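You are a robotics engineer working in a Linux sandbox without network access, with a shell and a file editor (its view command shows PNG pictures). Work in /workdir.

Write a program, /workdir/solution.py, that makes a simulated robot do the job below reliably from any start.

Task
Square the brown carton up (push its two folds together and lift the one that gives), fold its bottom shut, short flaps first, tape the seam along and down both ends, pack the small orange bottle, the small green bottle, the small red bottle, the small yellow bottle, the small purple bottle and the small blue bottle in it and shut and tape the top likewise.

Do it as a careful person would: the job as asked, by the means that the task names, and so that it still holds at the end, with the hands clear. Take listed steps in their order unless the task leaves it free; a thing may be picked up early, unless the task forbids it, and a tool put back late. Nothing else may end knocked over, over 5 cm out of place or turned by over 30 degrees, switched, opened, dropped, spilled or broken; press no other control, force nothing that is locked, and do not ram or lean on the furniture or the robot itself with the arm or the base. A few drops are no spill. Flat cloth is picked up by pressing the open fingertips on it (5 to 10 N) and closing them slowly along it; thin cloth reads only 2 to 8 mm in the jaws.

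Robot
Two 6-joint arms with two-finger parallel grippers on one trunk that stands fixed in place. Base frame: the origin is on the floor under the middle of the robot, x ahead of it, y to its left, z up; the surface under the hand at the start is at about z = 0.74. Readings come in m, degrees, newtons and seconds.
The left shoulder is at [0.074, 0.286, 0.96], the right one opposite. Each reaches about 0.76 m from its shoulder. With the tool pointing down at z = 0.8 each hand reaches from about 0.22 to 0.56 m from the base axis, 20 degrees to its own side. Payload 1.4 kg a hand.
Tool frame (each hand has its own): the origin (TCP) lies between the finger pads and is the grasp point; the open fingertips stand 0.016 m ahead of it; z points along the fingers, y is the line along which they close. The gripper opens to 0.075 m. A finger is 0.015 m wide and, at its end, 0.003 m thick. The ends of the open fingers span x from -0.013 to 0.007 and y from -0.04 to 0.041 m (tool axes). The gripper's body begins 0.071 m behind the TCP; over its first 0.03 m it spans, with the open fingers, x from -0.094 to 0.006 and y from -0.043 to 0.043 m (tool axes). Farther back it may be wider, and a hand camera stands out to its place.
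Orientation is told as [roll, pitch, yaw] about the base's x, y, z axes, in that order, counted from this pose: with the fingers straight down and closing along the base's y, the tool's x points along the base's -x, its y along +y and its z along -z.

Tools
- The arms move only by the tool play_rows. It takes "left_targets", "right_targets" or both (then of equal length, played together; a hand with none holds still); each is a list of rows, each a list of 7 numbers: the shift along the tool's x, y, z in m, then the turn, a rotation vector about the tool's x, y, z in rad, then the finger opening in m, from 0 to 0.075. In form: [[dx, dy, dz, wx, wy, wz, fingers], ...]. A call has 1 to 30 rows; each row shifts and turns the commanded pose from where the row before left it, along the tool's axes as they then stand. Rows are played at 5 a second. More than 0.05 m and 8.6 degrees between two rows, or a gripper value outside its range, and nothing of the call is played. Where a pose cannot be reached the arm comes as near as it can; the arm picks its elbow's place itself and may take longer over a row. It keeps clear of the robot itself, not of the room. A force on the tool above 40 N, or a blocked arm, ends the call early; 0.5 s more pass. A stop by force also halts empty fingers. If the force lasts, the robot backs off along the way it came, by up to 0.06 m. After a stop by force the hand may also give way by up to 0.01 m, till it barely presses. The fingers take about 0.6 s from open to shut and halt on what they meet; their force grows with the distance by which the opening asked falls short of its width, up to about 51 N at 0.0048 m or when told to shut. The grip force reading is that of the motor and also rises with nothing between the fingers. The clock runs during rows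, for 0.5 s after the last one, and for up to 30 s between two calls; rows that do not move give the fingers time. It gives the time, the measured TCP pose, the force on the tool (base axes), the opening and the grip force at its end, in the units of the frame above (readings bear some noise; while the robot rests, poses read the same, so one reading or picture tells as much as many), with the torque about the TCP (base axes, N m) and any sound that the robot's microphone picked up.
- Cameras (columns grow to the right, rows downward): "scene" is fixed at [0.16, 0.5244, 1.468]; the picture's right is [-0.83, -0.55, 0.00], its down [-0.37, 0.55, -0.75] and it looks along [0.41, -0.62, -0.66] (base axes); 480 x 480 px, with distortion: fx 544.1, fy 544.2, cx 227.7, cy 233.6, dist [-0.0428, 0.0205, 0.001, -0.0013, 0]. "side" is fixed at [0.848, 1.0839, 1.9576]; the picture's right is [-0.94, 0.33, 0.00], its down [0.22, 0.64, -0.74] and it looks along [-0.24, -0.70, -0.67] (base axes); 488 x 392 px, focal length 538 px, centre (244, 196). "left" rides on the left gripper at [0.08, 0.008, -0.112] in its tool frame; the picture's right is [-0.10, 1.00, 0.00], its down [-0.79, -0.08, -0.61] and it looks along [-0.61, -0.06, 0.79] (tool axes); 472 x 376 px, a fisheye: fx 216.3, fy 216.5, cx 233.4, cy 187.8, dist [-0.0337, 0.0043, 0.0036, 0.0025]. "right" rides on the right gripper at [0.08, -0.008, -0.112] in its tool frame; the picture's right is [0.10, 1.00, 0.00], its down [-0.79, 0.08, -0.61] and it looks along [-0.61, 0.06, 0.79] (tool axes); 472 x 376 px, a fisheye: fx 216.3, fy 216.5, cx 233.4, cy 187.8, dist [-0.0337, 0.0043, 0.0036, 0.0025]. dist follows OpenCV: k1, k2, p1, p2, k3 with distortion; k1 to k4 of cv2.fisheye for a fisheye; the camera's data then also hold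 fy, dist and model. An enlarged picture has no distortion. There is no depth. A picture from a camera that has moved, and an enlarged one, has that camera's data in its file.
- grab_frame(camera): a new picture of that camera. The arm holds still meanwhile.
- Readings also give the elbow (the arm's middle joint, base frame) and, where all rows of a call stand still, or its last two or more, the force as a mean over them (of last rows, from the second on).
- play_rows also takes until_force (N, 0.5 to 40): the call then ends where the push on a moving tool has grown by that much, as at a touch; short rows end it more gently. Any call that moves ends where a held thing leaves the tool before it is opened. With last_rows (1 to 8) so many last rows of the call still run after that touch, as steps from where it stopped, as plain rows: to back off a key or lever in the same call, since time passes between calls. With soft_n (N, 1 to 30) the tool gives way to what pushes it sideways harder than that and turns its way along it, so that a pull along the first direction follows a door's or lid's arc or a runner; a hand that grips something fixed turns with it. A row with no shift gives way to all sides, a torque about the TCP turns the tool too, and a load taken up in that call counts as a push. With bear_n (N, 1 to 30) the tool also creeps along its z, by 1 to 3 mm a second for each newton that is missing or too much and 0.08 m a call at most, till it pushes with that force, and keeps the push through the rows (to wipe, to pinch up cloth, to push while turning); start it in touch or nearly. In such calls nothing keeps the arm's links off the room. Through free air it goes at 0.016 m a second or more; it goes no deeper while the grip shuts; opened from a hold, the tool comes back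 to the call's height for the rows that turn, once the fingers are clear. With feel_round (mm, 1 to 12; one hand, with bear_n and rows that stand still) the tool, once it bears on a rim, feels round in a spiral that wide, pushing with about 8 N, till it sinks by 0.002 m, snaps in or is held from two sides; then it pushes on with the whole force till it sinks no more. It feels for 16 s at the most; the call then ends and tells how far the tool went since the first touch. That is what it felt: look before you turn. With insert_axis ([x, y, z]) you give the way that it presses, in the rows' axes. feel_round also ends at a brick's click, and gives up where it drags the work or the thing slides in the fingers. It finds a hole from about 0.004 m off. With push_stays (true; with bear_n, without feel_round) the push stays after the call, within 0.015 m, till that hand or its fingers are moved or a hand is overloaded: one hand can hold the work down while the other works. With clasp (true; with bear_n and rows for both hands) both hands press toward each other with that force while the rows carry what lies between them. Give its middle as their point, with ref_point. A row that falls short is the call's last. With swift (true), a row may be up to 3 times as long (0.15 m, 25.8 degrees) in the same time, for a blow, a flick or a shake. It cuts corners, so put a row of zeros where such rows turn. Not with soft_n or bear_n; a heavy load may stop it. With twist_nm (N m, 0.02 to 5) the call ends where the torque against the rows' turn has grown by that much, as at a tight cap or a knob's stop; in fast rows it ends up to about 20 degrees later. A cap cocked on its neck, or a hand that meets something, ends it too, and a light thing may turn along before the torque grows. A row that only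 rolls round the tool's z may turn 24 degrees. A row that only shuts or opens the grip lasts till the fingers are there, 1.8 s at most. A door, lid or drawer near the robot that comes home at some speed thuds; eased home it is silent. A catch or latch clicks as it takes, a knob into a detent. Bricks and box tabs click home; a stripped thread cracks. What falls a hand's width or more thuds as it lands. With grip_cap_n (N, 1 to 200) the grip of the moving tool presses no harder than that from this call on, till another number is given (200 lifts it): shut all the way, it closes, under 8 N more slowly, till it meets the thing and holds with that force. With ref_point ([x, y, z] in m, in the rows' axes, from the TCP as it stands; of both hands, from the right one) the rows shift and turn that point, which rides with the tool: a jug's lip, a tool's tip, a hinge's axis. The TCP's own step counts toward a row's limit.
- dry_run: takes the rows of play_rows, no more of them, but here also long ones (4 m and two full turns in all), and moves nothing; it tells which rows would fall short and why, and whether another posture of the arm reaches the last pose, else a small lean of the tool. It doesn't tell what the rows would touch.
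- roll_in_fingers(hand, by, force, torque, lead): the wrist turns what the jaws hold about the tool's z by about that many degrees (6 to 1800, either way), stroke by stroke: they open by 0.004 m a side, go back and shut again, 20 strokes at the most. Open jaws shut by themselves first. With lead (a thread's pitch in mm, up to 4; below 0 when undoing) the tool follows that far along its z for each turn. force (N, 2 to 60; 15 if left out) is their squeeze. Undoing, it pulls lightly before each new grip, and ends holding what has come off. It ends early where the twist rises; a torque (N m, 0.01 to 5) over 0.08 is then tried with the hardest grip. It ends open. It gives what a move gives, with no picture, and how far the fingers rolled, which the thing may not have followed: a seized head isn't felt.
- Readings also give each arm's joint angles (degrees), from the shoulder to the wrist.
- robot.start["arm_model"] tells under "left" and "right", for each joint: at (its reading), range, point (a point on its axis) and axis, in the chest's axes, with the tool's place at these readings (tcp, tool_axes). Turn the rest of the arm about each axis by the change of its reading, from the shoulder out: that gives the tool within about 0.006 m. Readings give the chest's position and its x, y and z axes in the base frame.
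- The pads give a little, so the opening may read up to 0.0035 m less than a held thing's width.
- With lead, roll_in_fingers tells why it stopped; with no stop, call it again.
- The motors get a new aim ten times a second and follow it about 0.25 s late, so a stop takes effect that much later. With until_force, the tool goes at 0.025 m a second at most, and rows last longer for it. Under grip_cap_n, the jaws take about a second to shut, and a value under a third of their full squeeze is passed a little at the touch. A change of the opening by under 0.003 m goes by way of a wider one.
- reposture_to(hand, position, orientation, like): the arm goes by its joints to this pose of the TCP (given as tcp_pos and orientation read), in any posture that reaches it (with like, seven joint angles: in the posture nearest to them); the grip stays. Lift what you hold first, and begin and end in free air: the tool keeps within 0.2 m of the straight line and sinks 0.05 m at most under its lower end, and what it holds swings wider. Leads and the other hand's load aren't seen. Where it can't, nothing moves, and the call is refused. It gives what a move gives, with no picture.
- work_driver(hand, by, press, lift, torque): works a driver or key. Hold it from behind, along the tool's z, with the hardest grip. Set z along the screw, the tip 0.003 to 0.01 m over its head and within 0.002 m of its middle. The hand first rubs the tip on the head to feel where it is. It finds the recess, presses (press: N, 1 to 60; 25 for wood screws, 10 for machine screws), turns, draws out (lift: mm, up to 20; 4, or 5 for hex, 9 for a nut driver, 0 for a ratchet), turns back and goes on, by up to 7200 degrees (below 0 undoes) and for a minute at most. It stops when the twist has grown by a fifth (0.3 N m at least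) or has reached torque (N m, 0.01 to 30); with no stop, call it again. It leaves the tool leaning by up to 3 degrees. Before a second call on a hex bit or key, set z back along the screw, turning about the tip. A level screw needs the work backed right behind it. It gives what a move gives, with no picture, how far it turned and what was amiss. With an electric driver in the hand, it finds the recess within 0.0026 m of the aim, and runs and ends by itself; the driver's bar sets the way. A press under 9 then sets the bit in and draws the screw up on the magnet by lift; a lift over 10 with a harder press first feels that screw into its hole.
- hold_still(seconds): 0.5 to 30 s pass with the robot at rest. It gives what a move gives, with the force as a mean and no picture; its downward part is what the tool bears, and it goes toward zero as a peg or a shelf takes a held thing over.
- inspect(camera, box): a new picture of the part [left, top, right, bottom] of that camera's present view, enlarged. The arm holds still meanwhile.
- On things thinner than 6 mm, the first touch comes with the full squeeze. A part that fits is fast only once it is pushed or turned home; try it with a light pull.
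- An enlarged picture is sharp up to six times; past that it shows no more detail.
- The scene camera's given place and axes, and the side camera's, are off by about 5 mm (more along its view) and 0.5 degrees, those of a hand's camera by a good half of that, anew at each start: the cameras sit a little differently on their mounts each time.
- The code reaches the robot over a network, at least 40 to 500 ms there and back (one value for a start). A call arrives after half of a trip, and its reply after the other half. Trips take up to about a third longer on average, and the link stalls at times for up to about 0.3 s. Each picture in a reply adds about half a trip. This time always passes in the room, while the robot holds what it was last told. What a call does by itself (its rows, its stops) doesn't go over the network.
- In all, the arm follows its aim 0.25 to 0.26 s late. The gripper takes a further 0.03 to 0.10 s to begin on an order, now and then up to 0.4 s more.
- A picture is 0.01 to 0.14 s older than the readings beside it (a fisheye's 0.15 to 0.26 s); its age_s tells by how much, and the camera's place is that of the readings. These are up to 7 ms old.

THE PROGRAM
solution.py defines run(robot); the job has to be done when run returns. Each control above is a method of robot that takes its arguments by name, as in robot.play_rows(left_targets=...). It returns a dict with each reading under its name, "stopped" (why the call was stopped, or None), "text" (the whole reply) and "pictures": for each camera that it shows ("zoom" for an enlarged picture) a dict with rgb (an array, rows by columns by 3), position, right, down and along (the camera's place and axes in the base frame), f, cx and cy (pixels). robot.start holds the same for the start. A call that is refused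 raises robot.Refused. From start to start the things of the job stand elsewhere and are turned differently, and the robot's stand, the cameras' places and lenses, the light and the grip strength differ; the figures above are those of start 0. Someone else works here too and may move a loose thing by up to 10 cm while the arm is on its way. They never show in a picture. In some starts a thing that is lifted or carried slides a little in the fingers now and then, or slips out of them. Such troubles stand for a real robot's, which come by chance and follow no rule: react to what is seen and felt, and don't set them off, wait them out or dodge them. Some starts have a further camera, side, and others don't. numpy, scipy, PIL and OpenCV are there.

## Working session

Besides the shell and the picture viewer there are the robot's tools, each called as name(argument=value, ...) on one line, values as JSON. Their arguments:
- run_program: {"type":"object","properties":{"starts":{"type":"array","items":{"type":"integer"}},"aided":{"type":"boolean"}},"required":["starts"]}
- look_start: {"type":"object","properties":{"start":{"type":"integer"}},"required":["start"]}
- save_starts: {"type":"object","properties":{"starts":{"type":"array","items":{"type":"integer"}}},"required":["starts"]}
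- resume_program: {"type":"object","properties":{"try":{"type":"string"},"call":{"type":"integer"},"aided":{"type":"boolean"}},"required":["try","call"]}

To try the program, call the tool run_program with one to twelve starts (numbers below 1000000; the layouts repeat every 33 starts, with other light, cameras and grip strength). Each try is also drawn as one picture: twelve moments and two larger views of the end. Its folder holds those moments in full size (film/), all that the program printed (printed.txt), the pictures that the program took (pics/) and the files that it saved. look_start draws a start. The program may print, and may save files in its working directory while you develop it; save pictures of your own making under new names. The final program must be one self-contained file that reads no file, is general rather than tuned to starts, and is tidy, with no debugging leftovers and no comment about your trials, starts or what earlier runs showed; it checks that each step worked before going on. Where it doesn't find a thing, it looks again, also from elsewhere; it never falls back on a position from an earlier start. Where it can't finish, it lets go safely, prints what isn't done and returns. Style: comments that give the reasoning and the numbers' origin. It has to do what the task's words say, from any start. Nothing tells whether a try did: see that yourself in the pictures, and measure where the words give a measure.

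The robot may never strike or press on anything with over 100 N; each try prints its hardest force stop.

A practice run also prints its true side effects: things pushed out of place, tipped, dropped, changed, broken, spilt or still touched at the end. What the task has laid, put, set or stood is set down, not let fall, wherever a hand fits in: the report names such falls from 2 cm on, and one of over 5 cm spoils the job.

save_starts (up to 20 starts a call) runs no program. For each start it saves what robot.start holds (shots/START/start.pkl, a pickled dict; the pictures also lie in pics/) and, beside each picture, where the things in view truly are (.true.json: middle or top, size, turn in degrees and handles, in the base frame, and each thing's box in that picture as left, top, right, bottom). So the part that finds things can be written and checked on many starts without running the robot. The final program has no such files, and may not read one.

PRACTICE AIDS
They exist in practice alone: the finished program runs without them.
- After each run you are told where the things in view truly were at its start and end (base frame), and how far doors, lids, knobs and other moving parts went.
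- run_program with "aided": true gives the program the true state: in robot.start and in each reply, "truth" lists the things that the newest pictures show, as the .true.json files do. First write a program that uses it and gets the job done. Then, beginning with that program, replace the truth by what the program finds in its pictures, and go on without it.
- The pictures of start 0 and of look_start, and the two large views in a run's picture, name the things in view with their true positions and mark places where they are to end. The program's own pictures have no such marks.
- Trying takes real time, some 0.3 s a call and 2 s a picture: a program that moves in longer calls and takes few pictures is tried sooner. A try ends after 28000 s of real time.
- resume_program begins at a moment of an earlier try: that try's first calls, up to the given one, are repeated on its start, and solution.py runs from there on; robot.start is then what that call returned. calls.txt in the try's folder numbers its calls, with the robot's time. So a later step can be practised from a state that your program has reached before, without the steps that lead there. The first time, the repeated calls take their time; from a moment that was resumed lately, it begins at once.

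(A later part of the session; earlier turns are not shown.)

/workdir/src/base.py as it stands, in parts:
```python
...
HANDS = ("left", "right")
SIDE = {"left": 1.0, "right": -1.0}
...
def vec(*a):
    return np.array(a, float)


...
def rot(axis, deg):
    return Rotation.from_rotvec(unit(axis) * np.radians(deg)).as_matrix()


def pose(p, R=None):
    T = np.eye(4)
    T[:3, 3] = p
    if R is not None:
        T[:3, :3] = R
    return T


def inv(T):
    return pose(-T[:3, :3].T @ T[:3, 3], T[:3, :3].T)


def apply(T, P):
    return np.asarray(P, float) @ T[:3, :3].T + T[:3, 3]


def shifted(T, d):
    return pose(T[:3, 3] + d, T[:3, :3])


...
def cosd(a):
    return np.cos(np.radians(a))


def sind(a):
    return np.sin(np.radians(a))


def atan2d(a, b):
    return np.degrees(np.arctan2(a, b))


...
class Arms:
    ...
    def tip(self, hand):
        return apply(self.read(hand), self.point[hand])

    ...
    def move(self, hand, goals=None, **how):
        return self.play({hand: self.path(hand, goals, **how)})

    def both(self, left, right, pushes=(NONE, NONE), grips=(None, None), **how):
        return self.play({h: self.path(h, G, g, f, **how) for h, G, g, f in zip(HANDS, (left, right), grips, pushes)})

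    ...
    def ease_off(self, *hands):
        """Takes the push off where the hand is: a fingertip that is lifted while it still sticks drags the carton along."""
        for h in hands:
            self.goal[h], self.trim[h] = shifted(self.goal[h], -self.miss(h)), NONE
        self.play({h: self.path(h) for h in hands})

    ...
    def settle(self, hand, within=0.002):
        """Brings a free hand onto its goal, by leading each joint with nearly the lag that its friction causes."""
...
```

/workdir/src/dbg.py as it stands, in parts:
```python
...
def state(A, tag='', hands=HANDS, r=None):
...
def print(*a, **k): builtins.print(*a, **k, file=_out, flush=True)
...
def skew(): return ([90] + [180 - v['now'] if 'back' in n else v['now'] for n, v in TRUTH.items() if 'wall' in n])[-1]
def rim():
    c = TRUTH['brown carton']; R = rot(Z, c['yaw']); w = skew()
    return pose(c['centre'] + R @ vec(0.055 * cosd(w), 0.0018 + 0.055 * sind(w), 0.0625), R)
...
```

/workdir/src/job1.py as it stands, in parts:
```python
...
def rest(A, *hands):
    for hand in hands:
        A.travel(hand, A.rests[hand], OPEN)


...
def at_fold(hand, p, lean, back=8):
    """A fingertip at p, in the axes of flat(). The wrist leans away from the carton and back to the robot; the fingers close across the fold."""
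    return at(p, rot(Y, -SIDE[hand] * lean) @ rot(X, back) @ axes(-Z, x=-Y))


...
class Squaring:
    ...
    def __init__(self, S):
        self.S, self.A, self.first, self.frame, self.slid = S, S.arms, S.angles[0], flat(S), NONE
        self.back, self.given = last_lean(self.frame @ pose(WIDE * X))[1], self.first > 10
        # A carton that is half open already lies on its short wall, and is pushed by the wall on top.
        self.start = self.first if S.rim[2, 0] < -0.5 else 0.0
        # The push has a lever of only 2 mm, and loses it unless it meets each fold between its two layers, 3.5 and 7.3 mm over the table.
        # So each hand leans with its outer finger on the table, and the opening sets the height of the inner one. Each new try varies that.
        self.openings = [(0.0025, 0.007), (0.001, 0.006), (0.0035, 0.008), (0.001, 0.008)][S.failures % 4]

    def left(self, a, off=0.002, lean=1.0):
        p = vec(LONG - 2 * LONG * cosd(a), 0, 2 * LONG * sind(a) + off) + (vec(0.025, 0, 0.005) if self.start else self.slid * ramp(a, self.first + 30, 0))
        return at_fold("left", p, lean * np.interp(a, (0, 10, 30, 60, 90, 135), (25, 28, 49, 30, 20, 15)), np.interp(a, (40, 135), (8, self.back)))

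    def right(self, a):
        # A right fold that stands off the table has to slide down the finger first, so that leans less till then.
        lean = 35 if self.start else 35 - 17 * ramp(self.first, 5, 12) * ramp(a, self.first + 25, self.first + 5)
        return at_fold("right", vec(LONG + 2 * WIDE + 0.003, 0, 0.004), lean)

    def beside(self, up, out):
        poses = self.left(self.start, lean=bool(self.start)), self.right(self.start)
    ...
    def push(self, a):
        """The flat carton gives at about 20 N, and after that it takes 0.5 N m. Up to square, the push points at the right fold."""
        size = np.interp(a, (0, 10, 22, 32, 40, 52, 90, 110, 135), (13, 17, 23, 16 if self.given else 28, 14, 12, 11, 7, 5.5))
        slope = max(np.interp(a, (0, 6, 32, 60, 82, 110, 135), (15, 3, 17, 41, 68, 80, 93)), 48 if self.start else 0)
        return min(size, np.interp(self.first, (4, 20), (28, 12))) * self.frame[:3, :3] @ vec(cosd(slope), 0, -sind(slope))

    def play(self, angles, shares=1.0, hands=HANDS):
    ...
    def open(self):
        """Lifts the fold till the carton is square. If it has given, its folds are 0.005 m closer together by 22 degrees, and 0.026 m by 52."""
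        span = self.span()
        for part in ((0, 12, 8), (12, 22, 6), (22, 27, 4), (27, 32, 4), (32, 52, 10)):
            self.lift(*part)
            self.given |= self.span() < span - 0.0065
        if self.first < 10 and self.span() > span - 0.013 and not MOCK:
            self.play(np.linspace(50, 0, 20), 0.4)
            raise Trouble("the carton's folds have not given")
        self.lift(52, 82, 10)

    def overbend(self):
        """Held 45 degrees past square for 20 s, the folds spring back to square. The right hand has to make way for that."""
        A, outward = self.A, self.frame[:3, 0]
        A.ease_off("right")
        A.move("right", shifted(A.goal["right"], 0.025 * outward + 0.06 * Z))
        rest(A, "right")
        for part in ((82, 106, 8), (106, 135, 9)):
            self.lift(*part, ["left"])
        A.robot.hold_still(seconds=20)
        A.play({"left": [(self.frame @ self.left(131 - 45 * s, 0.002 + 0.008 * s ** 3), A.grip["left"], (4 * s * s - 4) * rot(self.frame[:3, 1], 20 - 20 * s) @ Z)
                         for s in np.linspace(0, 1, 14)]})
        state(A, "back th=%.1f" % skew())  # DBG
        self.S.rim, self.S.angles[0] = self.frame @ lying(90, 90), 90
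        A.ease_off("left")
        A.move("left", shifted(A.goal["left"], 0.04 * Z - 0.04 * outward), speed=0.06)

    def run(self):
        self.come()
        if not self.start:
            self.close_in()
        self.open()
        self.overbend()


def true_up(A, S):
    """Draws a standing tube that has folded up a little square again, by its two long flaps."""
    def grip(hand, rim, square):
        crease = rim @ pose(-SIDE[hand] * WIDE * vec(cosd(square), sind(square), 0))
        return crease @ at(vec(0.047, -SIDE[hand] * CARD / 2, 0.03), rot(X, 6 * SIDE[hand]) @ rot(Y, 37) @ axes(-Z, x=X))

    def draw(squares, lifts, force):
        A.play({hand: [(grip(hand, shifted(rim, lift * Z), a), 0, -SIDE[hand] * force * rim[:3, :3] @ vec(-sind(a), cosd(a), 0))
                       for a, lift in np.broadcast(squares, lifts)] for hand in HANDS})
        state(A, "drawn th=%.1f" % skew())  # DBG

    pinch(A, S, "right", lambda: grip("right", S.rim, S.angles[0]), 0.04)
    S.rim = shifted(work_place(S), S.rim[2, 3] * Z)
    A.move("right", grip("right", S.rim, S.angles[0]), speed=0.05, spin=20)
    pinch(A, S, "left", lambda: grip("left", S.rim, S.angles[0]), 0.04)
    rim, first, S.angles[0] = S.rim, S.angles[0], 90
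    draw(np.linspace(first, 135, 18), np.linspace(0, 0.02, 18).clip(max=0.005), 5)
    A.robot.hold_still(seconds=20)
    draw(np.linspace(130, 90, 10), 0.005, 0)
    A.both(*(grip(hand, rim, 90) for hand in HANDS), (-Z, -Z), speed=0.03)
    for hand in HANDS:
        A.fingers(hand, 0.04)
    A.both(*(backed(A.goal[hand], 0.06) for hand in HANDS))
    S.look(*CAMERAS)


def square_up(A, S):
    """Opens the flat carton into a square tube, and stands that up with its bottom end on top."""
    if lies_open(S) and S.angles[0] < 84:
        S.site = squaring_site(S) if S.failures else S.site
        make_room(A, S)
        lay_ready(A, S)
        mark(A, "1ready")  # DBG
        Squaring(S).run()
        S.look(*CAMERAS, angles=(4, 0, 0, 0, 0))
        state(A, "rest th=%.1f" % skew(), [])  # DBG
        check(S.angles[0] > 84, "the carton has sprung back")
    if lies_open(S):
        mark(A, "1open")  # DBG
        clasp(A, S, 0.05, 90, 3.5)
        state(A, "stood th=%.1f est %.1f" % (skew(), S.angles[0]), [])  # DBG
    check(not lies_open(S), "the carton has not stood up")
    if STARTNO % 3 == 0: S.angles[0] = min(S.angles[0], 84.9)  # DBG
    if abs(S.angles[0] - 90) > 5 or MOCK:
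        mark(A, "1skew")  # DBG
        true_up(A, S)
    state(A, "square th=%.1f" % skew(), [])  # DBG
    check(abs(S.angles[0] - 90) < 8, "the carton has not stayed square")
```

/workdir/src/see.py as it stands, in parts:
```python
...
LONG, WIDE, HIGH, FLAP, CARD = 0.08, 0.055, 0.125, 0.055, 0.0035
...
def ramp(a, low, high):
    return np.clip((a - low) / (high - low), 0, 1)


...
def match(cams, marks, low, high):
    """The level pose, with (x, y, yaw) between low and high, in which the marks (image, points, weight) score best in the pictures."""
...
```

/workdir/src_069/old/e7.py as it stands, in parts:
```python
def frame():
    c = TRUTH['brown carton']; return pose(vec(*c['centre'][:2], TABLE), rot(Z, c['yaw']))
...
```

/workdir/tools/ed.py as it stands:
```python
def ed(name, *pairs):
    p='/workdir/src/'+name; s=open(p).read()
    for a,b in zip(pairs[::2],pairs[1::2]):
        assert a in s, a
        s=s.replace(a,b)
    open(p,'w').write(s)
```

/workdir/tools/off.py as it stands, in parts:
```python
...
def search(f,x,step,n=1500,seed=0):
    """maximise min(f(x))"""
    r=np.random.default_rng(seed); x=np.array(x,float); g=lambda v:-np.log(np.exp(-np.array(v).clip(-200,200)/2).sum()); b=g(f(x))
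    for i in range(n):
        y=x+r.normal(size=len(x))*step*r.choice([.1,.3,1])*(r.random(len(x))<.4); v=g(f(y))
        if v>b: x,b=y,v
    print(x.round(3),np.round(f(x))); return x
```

```bash
cd /workdir/tools; python3 - <<'EOF'
from ed import ed
ed('job1.py',
'''        self.start = self.first if S.rim[2, 0] < -0.5 else 0.0
''','''        self.start, self.inset = (self.first, 0.02) if S.rim[2, 0] < -0.5 else (0.0, 0.0)
''',
'''        p = vec(LONG - 2 * LONG * cosd(a), 0, 2 * LONG * sind(a) + off) + (vec(0.025, 0, 0.005) if self.start else self.slid * ramp(a, self.first + 30, 0))
''','''        p = vec(LONG - 2 * LONG * cosd(a), 0, 2 * LONG * sind(a) + off)
        p += vec(self.inset, 0, CARD) if self.inset else self.slid * ramp(a, self.first + 30, 0)
''',
'''0, 0.004), lean)

    def beside''','''0, 0.004), lean + 6 * ramp(a, 60, 90))

    def beside''',
'''14, 12, 11, 7, 5.5))''','''14, 12, 11, 7, 6.4))''',
'''41, 68, 80, 93))''','''41, 68, 80, 99))''',
'''        self.lift(52, 82, 10)
''','''        self.lift(52, 90, 13)

    def step_on(self):
        """The left fingertip sits in the notch of its fold, which closes past 110 degrees. So it steps onto the wall on top, while the right one holds that."""
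        def holding(inset, off):
            return self.frame @ at_fold("right", vec(x + inset, 0, 2 * LONG + off), 38)

        A, (x, _, z) = self.A, apply(inv(self.frame), self.A.tip("left"))
        A.move("right", [holding(0.15, 0.028), holding(0.075, 0.028), holding(0.075, 0.014)], speed=0.12)
        A.move("right", holding(0.075, 0.002), push=-3 * Z, speed=0.02)
        A.both(None, None, (0.3 * A.push["left"], 1.2 * self.frame[:3, 0] - 9 * Z))
        A.ease_off("left")
        state(A, "held th=%.1f" % skew())  # DBG
        x, _, z = apply(inv(self.frame), A.tip("left"))
        self.start, self.inset = atan2d(z, LONG - x), 0.014
        A.move("left", [shifted(A.goal["left"], 0.015 * Z), self.frame @ self.left(self.start, 0.014)], speed=0.03)
        A.settle("left", 0.003)
        A.move("left", self.frame @ self.left(self.start), push=-3 * Z, speed=0.02)
        state(A, "stepped th=%.1f" % skew())  # DBG
        A.both(None, None, (self.push(self.start), -2 * Z))
        self.make_way()
        state(A, "alone th=%.1f" % skew())  # DBG

    def make_way(self):
        self.A.ease_off("right")
        self.A.move("right", shifted(self.A.goal["right"], 0.025 * self.frame[:3, 0] + 0.06 * Z))
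''',
'''        """Held 45 degrees past square for 20 s, the folds spring back to square. The right hand has to make way for that."""
        A, outward = self.A, self.frame[:3, 0]
        A.ease_off("right")
        A.move("right", shifted(A.goal["right"], 0.025 * outward + 0.06 * Z))
        rest(A, "right")
        for part in ((82, 106, 8), (106, 135, 9)):
''','''        """Held 45 degrees past square for 20 s, the folds spring back to square."""
        A, outward = self.A, self.frame[:3, 0]
        rest(A, "right")
        for part in ((90, 112, 6), (112, 135, 8)):
''',
'''        self.open()
        self.overbend()
''','''        self.open()
        self.make_way()
        if not self.inset:
            self.step_on()
        self.overbend()
''',
'''    def grip(hand, rim, square):
        crease = rim @ pose(-SIDE[hand] * WIDE * vec(cosd(square), sind(square), 0))
''','''    def grip(hand, rim, square, splay=0.0):
        crease = rim @ pose(-SIDE[hand] * WIDE * vec(cosd(square), sind(square), 0), rot(X, SIDE[hand] * splay))
''',
'''    def draw(squares, lifts, force):
        A.play({hand: [(grip(hand, shifted(rim, lift * Z), a), 0, -SIDE[hand] * force * rim[:3, :3] @ vec(-sind(a), cosd(a), 0))
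                       for a, lift in np.broadcast(squares, lifts)] for hand in HANDS})
''','''    def draw(squares, shares, force):
        # Meanwhile the carton hangs 5 mm over the table, and the flaps are splayed so that the hands pass each other.
        A.play({hand: [(grip(hand, shifted(rim, 0.005 * s * Z), a, 13 * s), 0, -SIDE[hand] * force * s * rim[:3, :3] @ vec(-sind(a), cosd(a), 0))
                       for a, s in zip(squares, shares.clip(max=1))] for hand in HANDS})
''',
'''np.linspace(0, 0.02, 18).clip(max=0.005), 5)''','''np.linspace(0.2, 3, 18), 5)''',
'''draw(np.linspace(130, 90, 10), 0.005, 0)''','''draw(np.linspace(130, 90, 10), np.linspace(3, 0.5, 10), 0)''',
'''STARTNO % 3 == 0: S.angles''','''STARTNO: S.angles''',
)
EOF
grep -n "def ramp" -A3 ../src/base.py; grep -n "^LONG\|^CARD\|LONG, WIDE" ../src/*.py | head -3; ./dev 2; timeout 400 ./mm 0 16 2>&1 | grep -v "spot\|anchored" | tail -22 | cut -c1-200
```

```text
../src/job1.py:75:    return pose(vec(LONG, -HIGH / 2, CARD), rot(Y, tipped) @ rot(X, 90)) @ pose(vec(WIDE * cosd(square) - LONG, WIDE * sind(square), 0))
../src/see.py:4:LONG, WIDE, HIGH, FLAP, CARD = 0.08, 0.055, 0.125, 0.055, 0.0035
   call 46 after down: arms, plate, things [ 8. 79. 43.]
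0surv(22 12) 1squa(21 35) 1read(28 17) 1open(21 17) 1skew(17 47)
mock 0 ok 223 s 122 calls, cpu 18
   call 79 after down: arms, plate, things [ 8. 81. 38.]
   twist 106 19 1ready a0 th=2.0 span 264
   twist 107 19 1ready a12 th=2.0 span 266
0surv(23 12) 1squa(21 24) 1read(15 17) 1open(22 27) 1skew(17 47)
mock 16 ok 267 s 160 calls, cpu 21
```

run_program(starts=[4035,4042,4051,4045,4048,4055], aided=true)

```text
start 4035: the program ran to its end; ended at 357 s after 205 calls; force stops 0; side effects: none; picture: runs/075_start4035/film.png
truly, at the start (base frame, m): brown carton middle [0.476, 0.033, 0.742], turned -53.0 degrees; small orange bottle middle [0.356, -0.273, 0.793], turned -139.0 degrees; brown carton inside top [0.431, -0.001, 0.798], turned -53.0 degrees; small green bottle middle [0.598, -0.404, 0.793], turned -34.0 degrees; small red bottle middle [0.486, -0.217, 0.793], turned -124.0 degrees; small yellow bottle middle [0.502, -0.371, 0.793], turned 31.0 degrees; small purple bottle middle [0.632, -0.187, 0.793], turned -146.0 degrees; small blue bottle middle [0.574, -0.261, 0.793], turned 24.0 degrees; brown carton left bottom flap middle [0.392, 0.0, 0.748], turned to 0.0 degrees (shut 90.0, open 0.0); brown carton front bottom flap middle [0.404, -0.022, 0.742], turned to 0.0 degrees (shut 90.0, open 0.0); brown carton left wall middle [0.461, 0.053, 0.748], turned to 2.0 degrees (shut 90.0, open 0.0); brown carton back bottom flap middle [0.471, -0.109, 0.749], turned to 0.0 degrees (shut 90.0, open 0.0); brown carton left top flap middle [0.53, 0.106, 0.748], turned to 0.0 degrees (shut 90.0, open 0.0); brown carton back wall middle [0.543, -0.054, 0.749], turned to 178.0 degrees (shut 90.0, open 0.0); brown carton front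 top flap middle [0.548, 0.088, 0.742], turned to 0.0 degrees (shut 90.0, open 0.0); blue tape gun middle [0.509, 0.222, 0.769], turned 4.0 degrees
truly, at the end (base frame, m): brown carton middle [0.385, 0.08, 0.858], turned -156.0 degrees; small orange bottle middle [0.352, -0.406, 0.793], turned -165.0 degrees; brown carton inside top [0.409, 0.029, 0.915], turned -156.0 degrees; small green bottle middle [0.598, -0.404, 0.793], turned -34.0 degrees; small red bottle middle [0.43, -0.41, 0.793], turned -152.0 degrees; small yellow bottle middle [0.502, -0.371, 0.793], turned 31.0 degrees; small purple bottle middle [0.632, -0.187, 0.793], turned -146.0 degrees; small blue bottle middle [0.524, -0.439, 0.793], turned 33.0 degrees; brown carton right bottom flap middle [0.333, -0.006, 0.945], turned to -0.3 degrees (shut 90.0, open 0.0); brown carton back bottom flap middle [0.431, -0.026, 0.949], turned to -4.9 degrees (shut 90.0, open 0.0); brown carton front bottom flap middle [0.384, 0.083, 0.949], turned to -5.1 degrees (shut 90.0, open 0.0); brown carton right wall middle [0.333, -0.006, 0.858], turned to 88.7 degrees (shut 90.0, open 0.0); brown carton back wall middle [0.43, -0.024, 0.858], turned to 91.3 degrees (shut 90.0, open 0.0); brown carton left bottom flap middle [0.482, 0.062, 0.945], turned to 0.0 degrees (shut 90.0, open 0.0); brown carton left wall middle [0.482, 0.062, 0.858], turned to 88.7 degrees (shut 90.0, open 0.0); brown carton right top flap middle [0.333, -0.006, 0.772], turned to 0.1 degrees (shut 90.0, open 0.0)
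truly, parts that move: brown carton left bottom flap turns from 90 (shut) to 0 (open) degrees: 0 at the start, 0 to 0 on the way, 0 at the end; brown carton front bottom flap turns from 90 (shut) to 0 (open) degrees: 0 at the start, -18.8 to 0.1 on the way, -5.1 at the end; brown carton left wall turns from 90 (shut) to 0 (open) degrees: 2 at the start, 2 to 135 on the way, 88.7 at the end; brown carton back bottom flap turns from 90 (shut) to 0 (open) degrees: 0 at the start, -15.7 to 0 on the way, -4.9 at the end; brown carton left top flap turns from 90 (shut) to 0 (open) degrees: 0 at the start, 0 to 0 on the way, 0 at the end; brown carton back wall turns from 90 (shut) to 0 (open) degrees: 178 at the start, 45 to 178 on the way, 91.3 at the end; brown carton front top flap turns from 90 (shut) to 0 (open) degrees: 0 at the start, -0.1 to 0.1 on the way, -0.1 at the end; brown carton back top flap turns from 90 (shut) to 0 (open) degrees: 0 at the start, 0 to 1.2 on the way, 1.2 at the end

start 4042: the program ran to its end; ended at 361 s after 179 calls; force stops 0; side effects: none; picture: runs/075_start4042/film.png
truly, at the start (base frame, m): brown carton middle [0.422, -0.027, 0.742], turned -123.0 degrees; small orange bottle middle [0.551, -0.389, 0.793], turned -177.0 degrees; brown carton inside top [0.374, 0.003, 0.798], turned -123.0 degrees; small green bottle middle [0.293, -0.275, 0.793], turned 11.0 degrees; small red bottle middle [0.45, -0.335, 0.793], turned -41.0 degrees; small yellow bottle middle [0.353, -0.345, 0.793], turned 110.0 degrees; small purple bottle middle [0.351, -0.475, 0.793], turned -109.0 degrees; small blue bottle middle [0.369, -0.257, 0.793], turned -44.0 degrees; brown carton back bottom flap middle [0.286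, -0.07, 0.749], turned to 0.0 degrees (shut 90.0, open 0.0); brown carton right bottom flap middle [0.275, -0.093, 0.744], turned to -0.0 degrees (shut 90.0, open 0.0); brown carton front bottom flap middle [0.346, 0.022, 0.742], turned to 0.0 degrees (shut 90.0, open 0.0); brown carton left bottom flap middle [0.363, 0.041, 0.748], turned to 0.0 degrees (shut 90.0, open 0.0); brown carton back wall middle [0.362, -0.12, 0.749], turned to 178.0 degrees (shut 90.0, open 0.0); brown carton right wall middle [0.348, -0.141, 0.744], turned to 2.0 degrees (shut 90.0, open 0.0); brown carton left wall middle [0.435, -0.006, 0.748], turned to 2.0 degrees (shut 90.0, open 0.0); brown carton back top flap middle [0.438, -0.169, 0.749], turned to 0.0 degrees (shut 90.0, open 0.0)
truly, at the end (base frame, m): brown carton middle [0.384, 0.073, 0.858], turned -156.0 degrees; small orange bottle middle [0.551, -0.389, 0.793], turned -177.0 degrees; brown carton inside top [0.406, 0.021, 0.915], turned -156.0 degrees; small green bottle middle [0.293, -0.275, 0.793], turned 11.0 degrees; small red bottle middle [0.46, -0.442, 0.793], turned -56.0 degrees; small yellow bottle middle [0.337, -0.374, 0.793], turned 103.0 degrees; small purple bottle middle [0.351, -0.475, 0.793], turned -109.0 degrees; small blue bottle middle [0.399, -0.404, 0.793], turned -68.0 degrees; brown carton right bottom flap middle [0.33, -0.012, 0.945], turned to 0.7 degrees (shut 90.0, open 0.0); brown carton back bottom flap middle [0.426, -0.035, 0.949], turned to -5.4 degrees (shut 90.0, open 0.0); brown carton front bottom flap middle [0.383, 0.075, 0.949], turned to -5.0 degrees (shut 90.0, open 0.0); brown carton right wall middle [0.33, -0.013, 0.858], turned to 87.7 degrees (shut 90.0, open 0.0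); brown carton back wall middle [0.425, -0.033, 0.858], turned to 92.3 degrees (shut 90.0, open 0.0); brown carton left bottom flap middle [0.48, 0.053, 0.945], turned to 0.0 degrees (shut 90.0, open 0.0); brown carton left wall middle [0.48, 0.053, 0.858], turned to 87.7 degrees (shut 90.0, open 0.0); brown carton right top flap middle [0.33, -0.012, 0.772], turned to 0.1 degrees (shut 90.0, open 0.0)
truly, parts that move: brown carton back bottom flap turns from 90 (shut) to 0 (open) degrees: 0 at the start, -16 to 0 on the way, -5.4 at the end; brown carton right bottom flap turns from 90 (shut) to 0 (open) degrees: -0 at the start, -0 to 0.8 on the way, 0.7 at the end; brown carton front bottom flap turns from 90 (shut) to 0 (open) degrees: 0 at the start, -18.5 to 0.1 on the way, -5 at the end; brown carton left bottom flap turns from 90 (shut) to 0 (open) degrees: 0 at the start, 0 to 0 on the way, 0 at the end; brown carton back wall turns from 90 (shut) to 0 (open) degrees: 178 at the start, 45 to 178 on the way, 92.3 at the end; brown carton right wall turns from 90 (shut) to 0 (open) degrees: 2 at the start, 2 to 135 on the way, 87.7 at the end; brown carton left wall turns from 90 (shut) to 0 (open) degrees: 2 at the start, 2 to 135 on the way, 87.7 at the end; brown carton back top flap turns from 90 (shut) to 0 (open) degrees: 0 at the start, 0 to 1.8 on the way, 1.1 at the end

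start 4051: the program ran to its end; ended at 317 s after 174 calls; force stops 0; side effects: none; picture: runs/075_start4051/film.png
truly, at the start (base frame, m): brown carton middle [0.483, 0.126, 0.742], turned -89.0 degrees; small orange bottle middle [0.469, -0.107, 0.793], turned -135.0 degrees; brown carton inside top [0.426, 0.125, 0.798], turned -89.0 degrees; small green bottle middle [0.634, -0.321, 0.793], turned 89.0 degrees; small red bottle middle [0.723, -0.037, 0.793], turned -106.0 degrees; small yellow bottle middle [0.461, -0.271, 0.793], turned 67.0 degrees; small purple bottle middle [0.641, -0.149, 0.793], turned 122.0 degrees; small blue bottle middle [0.589, -0.253, 0.793], turned 19.0 degrees; brown carton left bottom flap middle [0.396, 0.15, 0.748], turned to 0.0 degrees (shut 90.0, open 0.0); brown carton front bottom flap middle [0.392, 0.125, 0.742], turned to 0.0 degrees (shut 90.0, open 0.0); brown carton back bottom flap middle [0.393, 0.015, 0.749], turned to 0.0 degrees (shut 90.0, open 0.0); brown carton right bottom flap middle [0.397, -0.01, 0.744], turned to -0.0 degrees (shut 90.0, open 0.0); brown carton left wall middle [0.483, 0.151, 0.748], turned to 2.0 degrees (shut 90.0, open 0.0); brown carton back wall middle [0.484, 0.016, 0.749], turned to 178.0 degrees (shut 90.0, open 0.0); brown carton left top flap middle [0.569, 0.152, 0.748], turned to 0.0 degrees (shut 90.0, open 0.0); brown carton front top flap middle [0.574, 0.127, 0.742], turned to 0.0 degrees (shut 90.0, open 0.0)
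truly, at the end (base frame, m): brown carton middle [0.446, 0.045, 0.858], turned -161.0 degrees; small orange bottle middle [0.53, -0.311, 0.793], turned -162.0 degrees; brown carton inside top [0.465, -0.009, 0.915], turned -161.0 degrees; small green bottle middle [0.634, -0.321, 0.793], turned 89.0 degrees; small red bottle middle [0.723, -0.037, 0.793], turned -106.0 degrees; small yellow bottle middle [0.454, -0.324, 0.793], turned 60.0 degrees; small purple bottle middle [0.562, -0.379, 0.793], turned 98.0 degrees; small blue bottle middle [0.589, -0.253, 0.793], turned 19.0 degrees; brown carton right bottom flap middle [0.387, -0.036, 0.945], turned to -0.5 degrees (shut 90.0, open 0.0); brown carton back bottom flap middle [0.484, -0.066, 0.949], turned to -5.9 degrees (shut 90.0, open 0.0); brown carton front bottom flap middle [0.446, 0.046, 0.949], turned to -3.3 degrees (shut 90.0, open 0.0); brown carton right wall middle [0.387, -0.036, 0.858], turned to 89.4 degrees (shut 90.0, open 0.0); brown carton back wall middle [0.483, -0.063, 0.858], turned to 90.6 degrees (shut 90.0, open 0.0); brown carton left bottom flap middle [0.542, 0.018, 0.945], turned to 0.0 degrees (shut 90.0, open 0.0); brown carton left wall middle [0.542, 0.018, 0.858], turned to 89.4 degrees (shut 90.0, open 0.0); brown carton right top flap middle [0.388, -0.036, 0.772], turned to 1.3 degrees (shut 90.0, open 0.0)
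truly, parts that move: brown carton left bottom flap turns from 90 (shut) to 0 (open) degrees: 0 at the start, 0 to 0 on the way, 0 at the end; brown carton front bottom flap turns from 90 (shut) to 0 (open) degrees: 0 at the start, -15.5 to 0.1 on the way, -3.3 at the end; brown carton back bottom flap turns from 90 (shut) to 0 (open) degrees: 0 at the start, -17.9 to 0 on the way, -5.9 at the end; brown carton right bottom flap turns from 90 (shut) to 0 (open) degrees: -0 at the start, -0.5 to 0.2 on the way, -0.5 at the end; brown carton left wall turns from 90 (shut) to 0 (open) degrees: 2 at the start, 2 to 135 on the way, 89.4 at the end; brown carton back wall turns from 90 (shut) to 0 (open) degrees: 178 at the start, 45 to 178 on the way, 90.6 at the end; brown carton left top flap turns from 90 (shut) to 0 (open) degrees: 0 at the start, 0 to 0 on the way, 0 at the end; brown carton front top flap turns from 90 (shut) to 0 (open) degrees: 0 at the start, 0 to 0 on the way, 0 at the end

start 4045: the program ran to its end; ended at 474 s after 245 calls; force stops 0; side effects: none; picture: runs/075_start4045/film.png
truly, at the start (base frame, m): brown carton middle [0.447, 0.135, 0.742], turned -85.0 degrees; small orange bottle middle [0.331, -0.147, 0.793], turned -22.0 degrees; brown carton inside top [0.391, 0.129, 0.798], turned -85.0 degrees; small green bottle middle [0.441, -0.141, 0.793], turned 24.0 degrees; small red bottle middle [0.509, -0.13, 0.793], turned 82.0 degrees; small yellow bottle middle [0.325, -0.246, 0.793], turned 143.0 degrees; small purple bottle middle [0.576, -0.177, 0.793], turned 88.0 degrees; small blue bottle middle [0.538, -0.236, 0.793], turned -3.0 degrees; brown carton back bottom flap middle [0.366, 0.017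, 0.749], turned to 0.0 degrees (shut 90.0, open 0.0); brown carton front bottom flap middle [0.357, 0.126, 0.742], turned to 0.0 degrees (shut 90.0, open 0.0); brown carton left bottom flap middle [0.358, 0.152, 0.748], turned to 0.0 degrees (shut 90.0, open 0.0); brown carton back wall middle [0.457, 0.025, 0.749], turned to 178.0 degrees (shut 90.0, open 0.0); brown carton right wall middle [0.459, 0.0, 0.744], turned to 2.0 degrees (shut 90.0, open 0.0); brown carton left wall middle [0.445, 0.16, 0.748], turned to 2.0 degrees (shut 90.0, open 0.0); brown carton back top flap middle [0.547, 0.033, 0.749], turned to 0.0 degrees (shut 90.0, open 0.0); brown carton left top flap middle [0.531, 0.167, 0.748], turned to 0.0 degrees (shut 90.0, open 0.0)
truly, at the end (base frame, m): brown carton middle [0.387, 0.081, 0.858], turned -154.0 degrees; small orange bottle middle [0.392, -0.281, 0.793], turned -48.0 degrees; brown carton inside top [0.412, 0.029, 0.915], turned -154.0 degrees; small green bottle middle [0.47, -0.295, 0.793], turned 3.0 degrees; small red bottle middle [0.542, -0.313, 0.793], turned 53.0 degrees; small yellow bottle middle [0.325, -0.246, 0.793], turned 143.0 degrees; small purple bottle middle [0.576, -0.177, 0.793], turned 88.0 degrees; small blue bottle middle [0.538, -0.236, 0.793], turned -3.0 degrees; brown carton right bottom flap middle [0.338, -0.006, 0.945], turned to 0.1 degrees (shut 90.0, open 0.0); brown carton back bottom flap middle [0.437, -0.024, 0.949], turned to -4.9 degrees (shut 90.0, open 0.0); brown carton front bottom flap middle [0.386, 0.083, 0.949], turned to -5.0 degrees (shut 90.0, open 0.0); brown carton right wall middle [0.338, -0.006, 0.858], turned to 89.5 degrees (shut 90.0, open 0.0); brown carton back wall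 middle [0.436, -0.022, 0.858], turned to 90.5 degrees (shut 90.0, open 0.0); brown carton left bottom flap middle [0.485, 0.064, 0.945], turned to 0.0 degrees (shut 90.0, open 0.0); brown carton left wall middle [0.485, 0.064, 0.858], turned to 89.5 degrees (shut 90.0, open 0.0); brown carton right top flap middle [0.338, -0.006, 0.772], turned to 0.1 degrees (shut 90.0, open 0.0)
truly, parts that move: brown carton back bottom flap turns from 90 (shut) to 0 (open) degrees: 0 at the start, -16.2 to 0 on the way, -4.9 at the end; brown carton front bottom flap turns from 90 (shut) to 0 (open) degrees: 0 at the start, -17.6 to 0.3 on the way, -5 at the end; brown carton left bottom flap turns from 90 (shut) to 0 (open) degrees: 0 at the start, 0 to 0 on the way, 0 at the end; brown carton back wall turns from 90 (shut) to 0 (open) degrees: 178 at the start, 45 to 178 on the way, 90.5 at the end; brown carton right wall turns from 90 (shut) to 0 (open) degrees: 2 at the start, 2 to 135 on the way, 89.5 at the end; brown carton left wall turns from 90 (shut) to 0 (open) degrees: 2 at the start, 2 to 135 on the way, 89.5 at the end; brown carton back top flap turns from 90 (shut) to 0 (open) degrees: 0 at the start, 0 to 0.2 on the way, 0.2 at the end; brown carton left top flap turns from 90 (shut) to 0 (open) degrees: 0 at the start, 0 to 0 on the way, 0 at the end

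start 4048: the program ran to its end; ended at 560 s after 322 calls; force stops 0; side effects: none; picture: runs/075_start4048/film.png
truly, at the start (base frame, m): brown carton middle [0.332, 0.123, 0.742], turned -118.0 degrees; small orange bottle middle [0.533, -0.07, 0.793], turned -129.0 degrees; brown carton inside top [0.282, 0.15, 0.798], turned -118.0 degrees; small green bottle middle [0.238, -0.151, 0.793], turned 178.0 degrees; small red bottle middle [0.458, -0.169, 0.793], turned 2.0 degrees; small yellow bottle middle [0.347, -0.119, 0.793], turned -121.0 degrees; small purple bottle middle [0.406, -0.326, 0.793], turned -154.0 degrees; small blue bottle middle [0.388, -0.215, 0.793], turned -49.0 degrees; brown carton back wall middle [0.279, 0.027, 0.749], turned to 178.0 degrees (shut 90.0, open 0.0); brown carton back bottom flap middle [0.199, 0.07, 0.749], turned to 0.0 degrees (shut 90.0, open 0.0); brown carton right wall middle [0.267, 0.004, 0.744], turned to 2.0 degrees (shut 90.0, open 0.0); brown carton right bottom flap middle [0.191, 0.046, 0.744], turned to -0.0 degrees (shut 90.0, open 0.0); brown carton left wall middle [0.344, 0.145, 0.748], turned to 2.0 degrees (shut 90.0, open 0.0); brown carton front bottom flap middle [0.252, 0.167, 0.742], turned to 0.0 degrees (shut 90.0, open 0.0); brown carton left bottom flap middle [0.267, 0.187, 0.748], turned to 0.0 degrees (shut 90.0, open 0.0); brown carton back top flap middle [0.359, -0.017, 0.749], turned to 0.0 degrees (shut 90.0, open 0.0)
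truly, at the end (base frame, m): brown carton middle [0.386, 0.084, 0.858], turned -149.0 degrees; small orange bottle middle [0.57, -0.21, 0.793], turned -55.0 degrees; brown carton inside top [0.415, 0.036, 0.915], turned -149.0 degrees; small green bottle middle [0.238, -0.151, 0.793], turned 178.0 degrees; small red bottle middle [0.49, -0.244, 0.793], turned -16.0 degrees; small yellow bottle middle [0.283, -0.21, 0.793], turned -130.0 degrees; small purple bottle middle [0.405, -0.326, 0.793], turned -154.0 degrees; small blue bottle middle [0.374, -0.246, 0.793], turned -55.0 degrees; brown carton right bottom flap middle [0.342, -0.009, 0.945], turned to -1.5 degrees (shut 90.0, open 0.0); brown carton front bottom flap middle [0.384, 0.086, 0.949], turned to -4.6 degrees (shut 90.0, open 0.0); brown carton back bottom flap middle [0.441, -0.018, 0.949], turned to -5.4 degrees (shut 90.0, open 0.0); brown carton right wall middle [0.343, -0.009, 0.858], turned to 86.9 degrees (shut 90.0, open 0.0); brown carton back wall middle [0.44, -0.016, 0.858], turned to 93.1 degrees (shut 90.0, open 0.0); brown carton left bottom flap middle [0.483, 0.076, 0.945], turned to 0.0 degrees (shut 90.0, open 0.0); brown carton left wall middle [0.483, 0.076, 0.858], turned to 86.9 degrees (shut 90.0, open 0.0); brown carton right top flap middle [0.343, -0.008, 0.772], turned to 0.9 degrees (shut 90.0, open 0.0)
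truly, parts that move: brown carton back wall turns from 90 (shut) to 0 (open) degrees: 178 at the start, 45 to 178 on the way, 93.1 at the end; brown carton back bottom flap turns from 90 (shut) to 0 (open) degrees: 0 at the start, -18.2 to 0 on the way, -5.4 at the end; brown carton right wall turns from 90 (shut) to 0 (open) degrees: 2 at the start, 2 to 133.9 on the way, 86.9 at the end; brown carton right bottom flap turns from 90 (shut) to 0 (open) degrees: -0 at the start, -2 to 1.1 on the way, -1.5 at the end; brown carton left wall turns from 90 (shut) to 0 (open) degrees: 2 at the start, 2 to 135 on the way, 86.9 at the end; brown carton front bottom flap turns from 90 (shut) to 0 (open) degrees: 0 at the start, -15.1 to 0.1 on the way, -4.6 at the end; brown carton left bottom flap turns from 90 (shut) to 0 (open) degrees: 0 at the start, 0 to 0 on the way, 0 at the end; brown carton back top flap turns from 90 (shut) to 0 (open) degrees: 0 at the start, 0 to 0 on the way, -0 at the end

start 4055: the program ran to its end; ended at 330 s after 190 calls; force stops 0; side effects: none; picture: runs/075_start4055/film.png
truly, at the start (base frame, m): small orange bottle middle [0.589, -0.198, 0.793], turned 102.0 degrees; brown carton inside top [0.461, 0.075, 0.798], turned -109.0 degrees; small green bottle middle [0.354, -0.183, 0.793], turned -33.0 degrees; small red bottle middle [0.368, -0.269, 0.793], turned 98.0 degrees; small yellow bottle middle [0.653, -0.045, 0.793], turned 144.0 degrees; small purple bottle middle [0.441, -0.162, 0.793], turned -23.0 degrees; small blue bottle middle [0.509, -0.344, 0.793], turned -28.0 degrees; folded blue t-shirt middle [0.445, 0.615, 0.771], turned -179.0 degrees; folded white t-shirt middle [0.451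, 0.61, 0.75], turned 179.0 degrees; blue tape gun middle [0.515, 0.308, 0.769], turned 10.0 degrees; brown carton back bottom flap middle [0.392, -0.017, 0.749], turned to 0.0 degrees (shut 90.0, open 0.0); brown carton back wall middle [0.478, -0.047, 0.749], turned to 178.0 degrees (shut 90.0, open 0.0); brown carton left bottom flap middle [0.441, 0.109, 0.748], turned to 0.0 degrees (shut 90.0, open 0.0); brown carton back top flap middle [0.563, -0.077, 0.749], turned to 0.0 degrees (shut 90.0, open 0.0); brown carton front bottom flap middle [0.429, 0.087, 0.742], turned to 0.0 degrees (shut 90.0, open 0.0)
truly, at the end (base frame, m): brown carton middle [0.381, 0.074, 0.858], turned -153.0 degrees; small orange bottle middle [0.572, -0.345, 0.793], turned 87.0 degrees; brown carton inside top [0.407, 0.023, 0.915], turned -153.0 degrees; small green bottle middle [0.395, -0.345, 0.793], turned -62.0 degrees; small red bottle middle [0.332, -0.316, 0.793], turned 88.0 degrees; small yellow bottle middle [0.653, -0.045, 0.793], turned 144.0 degrees; small purple bottle middle [0.546, -0.275, 0.793], turned -39.0 degrees; small blue bottle middle [0.509, -0.344, 0.793], turned -28.0 degrees; brown carton right bottom flap middle [0.332, -0.014, 0.945], turned to 0.1 degrees (shut 90.0, open 0.0); brown carton back bottom flap middle [0.43, -0.031, 0.949], turned to -4.8 degrees (shut 90.0, open 0.0); brown carton front bottom flap middle [0.38, 0.076, 0.949], turned to -5.2 degrees (shut 90.0, open 0.0); brown carton right wall middle [0.332, -0.014, 0.858], turned to 88.2 degrees (shut 90.0, open 0.0); brown carton back wall middle [0.429, -0.029, 0.858], turned to 91.8 degrees (shut 90.0, open 0.0); brown carton left bottom flap middle [0.478, 0.059, 0.945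], turned to 0.0 degrees (shut 90.0, open 0.0); brown carton left wall middle [0.478, 0.059, 0.858], turned to 88.2 degrees (shut 90.0, open 0.0); brown carton right top flap middle [0.333, -0.014, 0.772], turned to 1.3 degrees (shut 90.0, open 0.0)
truly, parts that move: brown carton back bottom flap turns from 90 (shut) to 0 (open) degrees: 0 at the start, -15.6 to 0 on the way, -4.8 at the end; brown carton back wall turns from 90 (shut) to 0 (open) degrees: 178 at the start, 45 to 178 on the way, 91.8 at the end; brown carton left bottom flap turns from 90 (shut) to 0 (open) degrees: 0 at the start, 0 to 0 on the way, 0 at the end; brown carton back top flap turns from 90 (shut) to 0 (open) degrees: 0 at the start, -0.6 to 0 on the way, -0.6 at the end; brown carton front bottom flap turns from 90 (shut) to 0 (open) degrees: 0 at the start, -18.8 to 1.8 on the way, -5.2 at the end; brown carton left wall turns from 90 (shut) to 0 (open) degrees: 2 at the start, 2 to 135 on the way, 88.2 at the end; brown carton front top flap turns from 90 (shut) to 0 (open) degrees: 0 at the start, 0 to 0.6 on the way, 0.6 at the end; brown carton left top flap turns from 90 (shut) to 0 (open) degrees: 0 at the start, 0 to 0 on the way, 0 at the end
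```

```bash
cd /workdir; cat > tools/sq2 <<'EOF'
#!/usr/bin/env python3
import re,glob,sys
for f in sorted(glob.glob('/workdir/runs/%s_start*/out.txt'%sys.argv[1])):
    print('\n--',f.split('start')[1][:4],end='')
    for l in open(f):
        m=re.match(r'(\w+) th=([\d.]+)(?: span (\d+))?(?: est [\d.]+)? #(\d+)',l)
        if m:
            e=re.findall(r'e\(([-\d ]+);',l); t=re.search(r' t(\d+) W',l)
            if m[1]=='down': print('\n #%s'%m[4],end='')
            if m[1] in('slid','leant','down'): continue
            print(' |%s %.0f'%(m[1],float(m[2])),end='')
            if m[1] in ('a90','stepped','alone','a112','a135'): print('(%s t%s)'%(e[0],t and t[1]),end='')
        elif l.startswith(('Trouble','GAVE','CRASH','!!')): print(' ['+l.strip()[:70]+']',end='')
EOF
chmod +x tools/sq2; tools/sq2 075
```

```text
-- 4035
 #114 |a0 2 |a12 2 |a22 15 |a27 53 |a32 52 |a52 62 |a90 101(3 -14 0 t97) |held 95 |stepped 96(-1 -2 4 t96) |alone 103(1 -19 0 t103) |a112 120(-6 -8 -8 t120) |a135 135(1 2 2 t142) |back 96 |rest 92 |stood 89 |drawn 135 |drawn 92 |square 89
-- 4042
 #95 |a0 2 |a12 2 |a22 23 |a27 37 |a32 44 |a52 61 |a90 99(3 -11 2 t95) |held 95 |stepped 97(1 -2 4 t97) |alone 104(3 -18 -0 t104) |a112 119(-1 -7 -4 t119) |a135 135(-3 -4 4 t143) |back 101 |rest 92 |stood 85 |drawn 135 |drawn 91 |square 88
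-- 4045 [!! 63 stopped in row 1 (right hand): the held thing left the tool; the] [Trouble: the held thing left the tool.]
 #124 |a0 2 |a12 2 |a22 2 |a27 2 |a32 2 |a52 2 |a0 2 [Trouble: the carton's folds have not given.]
 #160 |a0 2 |a12 3 |a22 21 |a27 27 |a32 37 |a52 59 |a90 98(1 -9 2 t94) |held 93 |stepped 93(-0 1 5 t93) |alone 99(0 -14 3 t99) |a112 116(-5 -9 1 t116) |a135 135(-9 -6 4 t141) |back 100 |rest 92 |stood 89 |drawn 135 |drawn 92 |square 90
-- 4048 [!! 79 stopped in row 13 (right hand): the held thing left the tool; th] [Trouble: the held thing left the tool.]
 #192 |a0 2 |a12 2 |a22 2 |a27 2 |a32 2 |a52 4 |a0 2 [Trouble: the carton's folds have not given.]
 #226 |a0 2 |a12 5 |a22 27 |a27 38 |a32 43 |a52 59 |a90 97(-1 -8 0 t93) |held 92 |stepped 93(-2 0 4 t93) |alone 98(0 -14 2 t98) |a112 116(-2 -9 -0 t116) |a135 135(-1 -7 3 t139) |back 92 |rest 92 |stood 88 |drawn 132 |drawn 89 |square 87
-- 4051
 #77 |a0 2 |a12 2 |a22 16 |a27 24 |a32 30 |a52 60 |a90 100(-4 -11 1 t96) |held 94 |stepped 96(0 -3 5 t96) |alone 100(-2 -14 3 t100) |a112 119(-6 -12 -2 t119) |a135 135(-9 -6 5 t141) |back 100 |rest 92 |stood 87 |drawn 135 |drawn 92 |square 89
-- 4055
 #106 |a0 2 |a12 2 |a22 18 |a27 26 |a32 33 |a52 56 |a90 96(2 -8 2 t93) |held 93 |stepped 93(0 2 5 t93) |alone 99(-1 -15 3 t99) |a112 117(-2 -11 -0 t117) |a135 135(-3 -7 5 t140) |back 99 |rest 92 |stood 75 |drawn 135 |drawn 90 |square 88
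```

```bash
cd /workdir; grep -n "" runs/074_start4051/out.txt | awk -F: '/slipped off/{f=1} f' | head -42 | cut -c1-330; sed -n '/^def cap_grip/,/^def set_bottle/p' src/job1.py | head -48; grep -n "^LIMITS" -B1 -A2 src/base.py; grep -n "def margin" -A8 src/base.py
```

```text
45:Trouble: the left fingertip has slipped off its fold.
46:end #89 | l e(-6 17 -28; 4 4 -0) F(-2.2 2.9 1.0) w1.9 | r e(-4 3 -2; 1 1 0) F(1.4 -0.5 0.6) w74.9 | C [0.486, -0.098, 0.82] y-89 t73 W74
47:   refind None 0.35 0.0
48:   refind None 0.35 0.0
49:   refind None 0.35 0.0
50:   refind None 0.35 0.0
51:   refind None 0.35 0.0
52:   refind None 0.35 0.08
53:   refind None 0.35 0.08
54:   refind None 0.35 0.5
55:   refind None 0.5 0.35
56:   refind None 0.5 0.35
57:   refind None 0.5 0.0
58:   refind None 0.5 0.0
59:   refind None 0.5 0.0
60:   refind None 0.5 0.0
61:   refind None 0.5 0.0
62:   refind None 0.5 0.0
63:   refind None 0.5 0.08
64:   refind None 0.5 0.1
65:   refind None 0.5 0.35
66:   refind scene 0.5 0.35
67:   refind scene 0.5 0.59
68:   refind scene 0.5 0.6
69:   refind scene 0.6 0.59
70:   refind scene 0.6 0.54
71:   refind scene 0.6 0.85
72:   refind scene 0.85 0.86
73:   refind scene 0.85 0.86
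74:   refind scene 0.85 0.86
75:   refind scene 0.85 0.35
76:  look#98 s q0.85 K(0.429 -0.155 0.807; -87) 62 0 -0 -0 -0 0 -0 0 -0 err(6 -8 -7; 0)
77:  look#103 slr q0.91 K(0.429 -0.148 0.814; -86) 62 0 -0 0 -0 0 -0 0 -0 err(6 -1 0; 1) [-0.2  0.2  0.1 -0.2 -0.1 -2.1] [-0.2  0.3 -0.6 -0.5  0.6  1.2]
78:  spot#106 right y(9 0; 1.00) o(6 1; 1.00) p(3 6; 1.03) g(4 3; 1.00)
79:  spot#108 right y(6 -4; 0.99) o(7 -2; 0.99) p(33 -4; 0.92) g(6 -2; 0.99)
80:gripped yellow #112 | r e(1 0 -0; 0 -0 0) F(-1.1 0.2 0.0) w31.9 | C [0.482, -0.087, 0.813] y-87 t62 W62
81:   spot [ 0.452 -0.326  0.853] [ 0.646 -0.42   0.74 ] -0.203 [-12.  77. -67.  70.  90.   0.]
82:   anchored right 116 [0.014 2.168] None
83:!! 117  ['right arm can: row 1 (row 1: joint 3 at its end (1 is at the shoulder); short by 0.01 m and 7.0 degrees)'] [0.4475 0.1126]
84:   anchored right 118 [0.006 1.233] None
85:!! 119  ['right arm can: row 1 (row 1: joint 3 at its end (1 is at the shoulder); short by 0.012 m and 8.0 degrees)'] [0.447 0.11 ]
86:   anchored right 121 [0.003 0.574] None
def cap_grip(A, cap, leans):
    """The roomiest grip on a cap, as straight from the shoulder as may be. leans tells for each lean how much room counts."""
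    free = A.freedom("right", 0.06)
    grips = [(at(cap, reaching("right", cap, lean, turn), CAP_GRIP), most) for lean, most in leans.items() for turn in (0, 20, -20, 45, -45)]
    rooms = [min(most, *((free(U) * vec(1, 1, 1, 0.3)).min() for U in (T, hover(T), shifted(T, 0.02 * Z)))) for T, most in grips]
    return grips[np.argmax(rooms)][0]


def hover(T):
    return shifted(backed(T, 0.05), 0.015 * Z)


def grip_bottle(A, S, colour, foot, T):
    """Grips the bottle at the pose foot with the tool at T, and lifts it. Returns the tool's pose as seen from the foot, or None after a miss."""
    A.move("right", [hover(T), backed(T, 0.035)], speed=0.08)
    A.settle("right")
    A.move("right", T, speed=0.05)
    A.settle("right", 0.003)
    hold = inv(foot) @ A.read("right")
    if 0.024 < A.fingers("right", 0) < 0.045 or MOCK:
        state(A, "gripped " + colour, ["right"])  # DBG
        # The closing fingers have drawn the bottle to their middle.
        hold = hold @ pose(apply(inv(hold), hold[2, 3] * Z)[1] * Y)
        S.taken["right"] = colour, foot[:3, 3], T
        A.carry("right", np.c_[apply(inv(hold), grid(0, 0, (0.02, 0.045, 0.07))), np.full(3, 0.024)], weight=1.0, middle=apply(inv(hold), 0.045 * Z))
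        S.bottles.pop(colour, None)
        A.move("right", shifted(T, 0.025 * Z), speed=0.06)
        return hold
    A.fingers("right", 0.065)
    A.move("right", hover(T))
    return None


def take_bottle(A, S, colour, leans):
    """Takes a standing bottle by its cap. Fingers that shut on nothing have most likely passed over it, so they go deeper then."""
    deeper = 0.0
    for again in range(6):
        if colour not in S.bottles:
            find_bottles(A, S)
        guess = S.bottles.pop(colour)
        T = cap_grip(A, guess, leans)
        S.bottles[colour] = guess
        # One bottle may hide another, so each new look is from another side.
        view = backed(hover(T), 0.03 * (again % 2))
        aside = view @ pose((0, 0.05, -0.05)[again % 3] * Y)
        A.travel("right", aside if A.freedom("right", 0.07)(aside).min() > 0.015 else view, 0.07)
        cap = spot_bottles(S, S.view("right")).get(colour)
        if cap is None:
104-WRIST_TO_TCP = vec(0.044, 0.0, 0.1665)
105:LIMITS = np.array([[-148, 173], [-88, 118], [16, 175], [-88, 88], [2, 178], [-118, 118]], float)
106-# The fingertips and the hand's camera, in the tool's axes.
107-TIP, EYE = vec(0.0, 0.0, 0.016), vec(0.08, 0.0, -0.112)
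155:def margin(hand, T):
156-    """How many degrees the joints are from their limits. A wrist or camera near the shoulder's axis counts as a limit too."""
157-    q, aside = ik(hand, T), np.hypot(*(apply(T, [-WRIST_TO_TCP, EYE])[:, :2] - (0.06, 0.3 * SIDE[hand])).T) - (0.12, 0.1)
158-    bend = q[2] - LIMITS[2, 0]
159-    return min((q - LIMITS[:, 0]).min(), (LIMITS[:, 1] - q).min(), 400 * aside.min(), max(bend, 0) ** 2 / 45)
160-
161-
162-# A finger as balls (x, z, radius): its straight front edge, and its back, which stops a flap along a slope of 47 degrees.
163-FINGER_BALLS = [(0.0, 0.012, 0.004), (-0.002, -0.012, 0.007), (-0.005, -0.036, 0.011), (-0.008, -0.06, 0.014),
```

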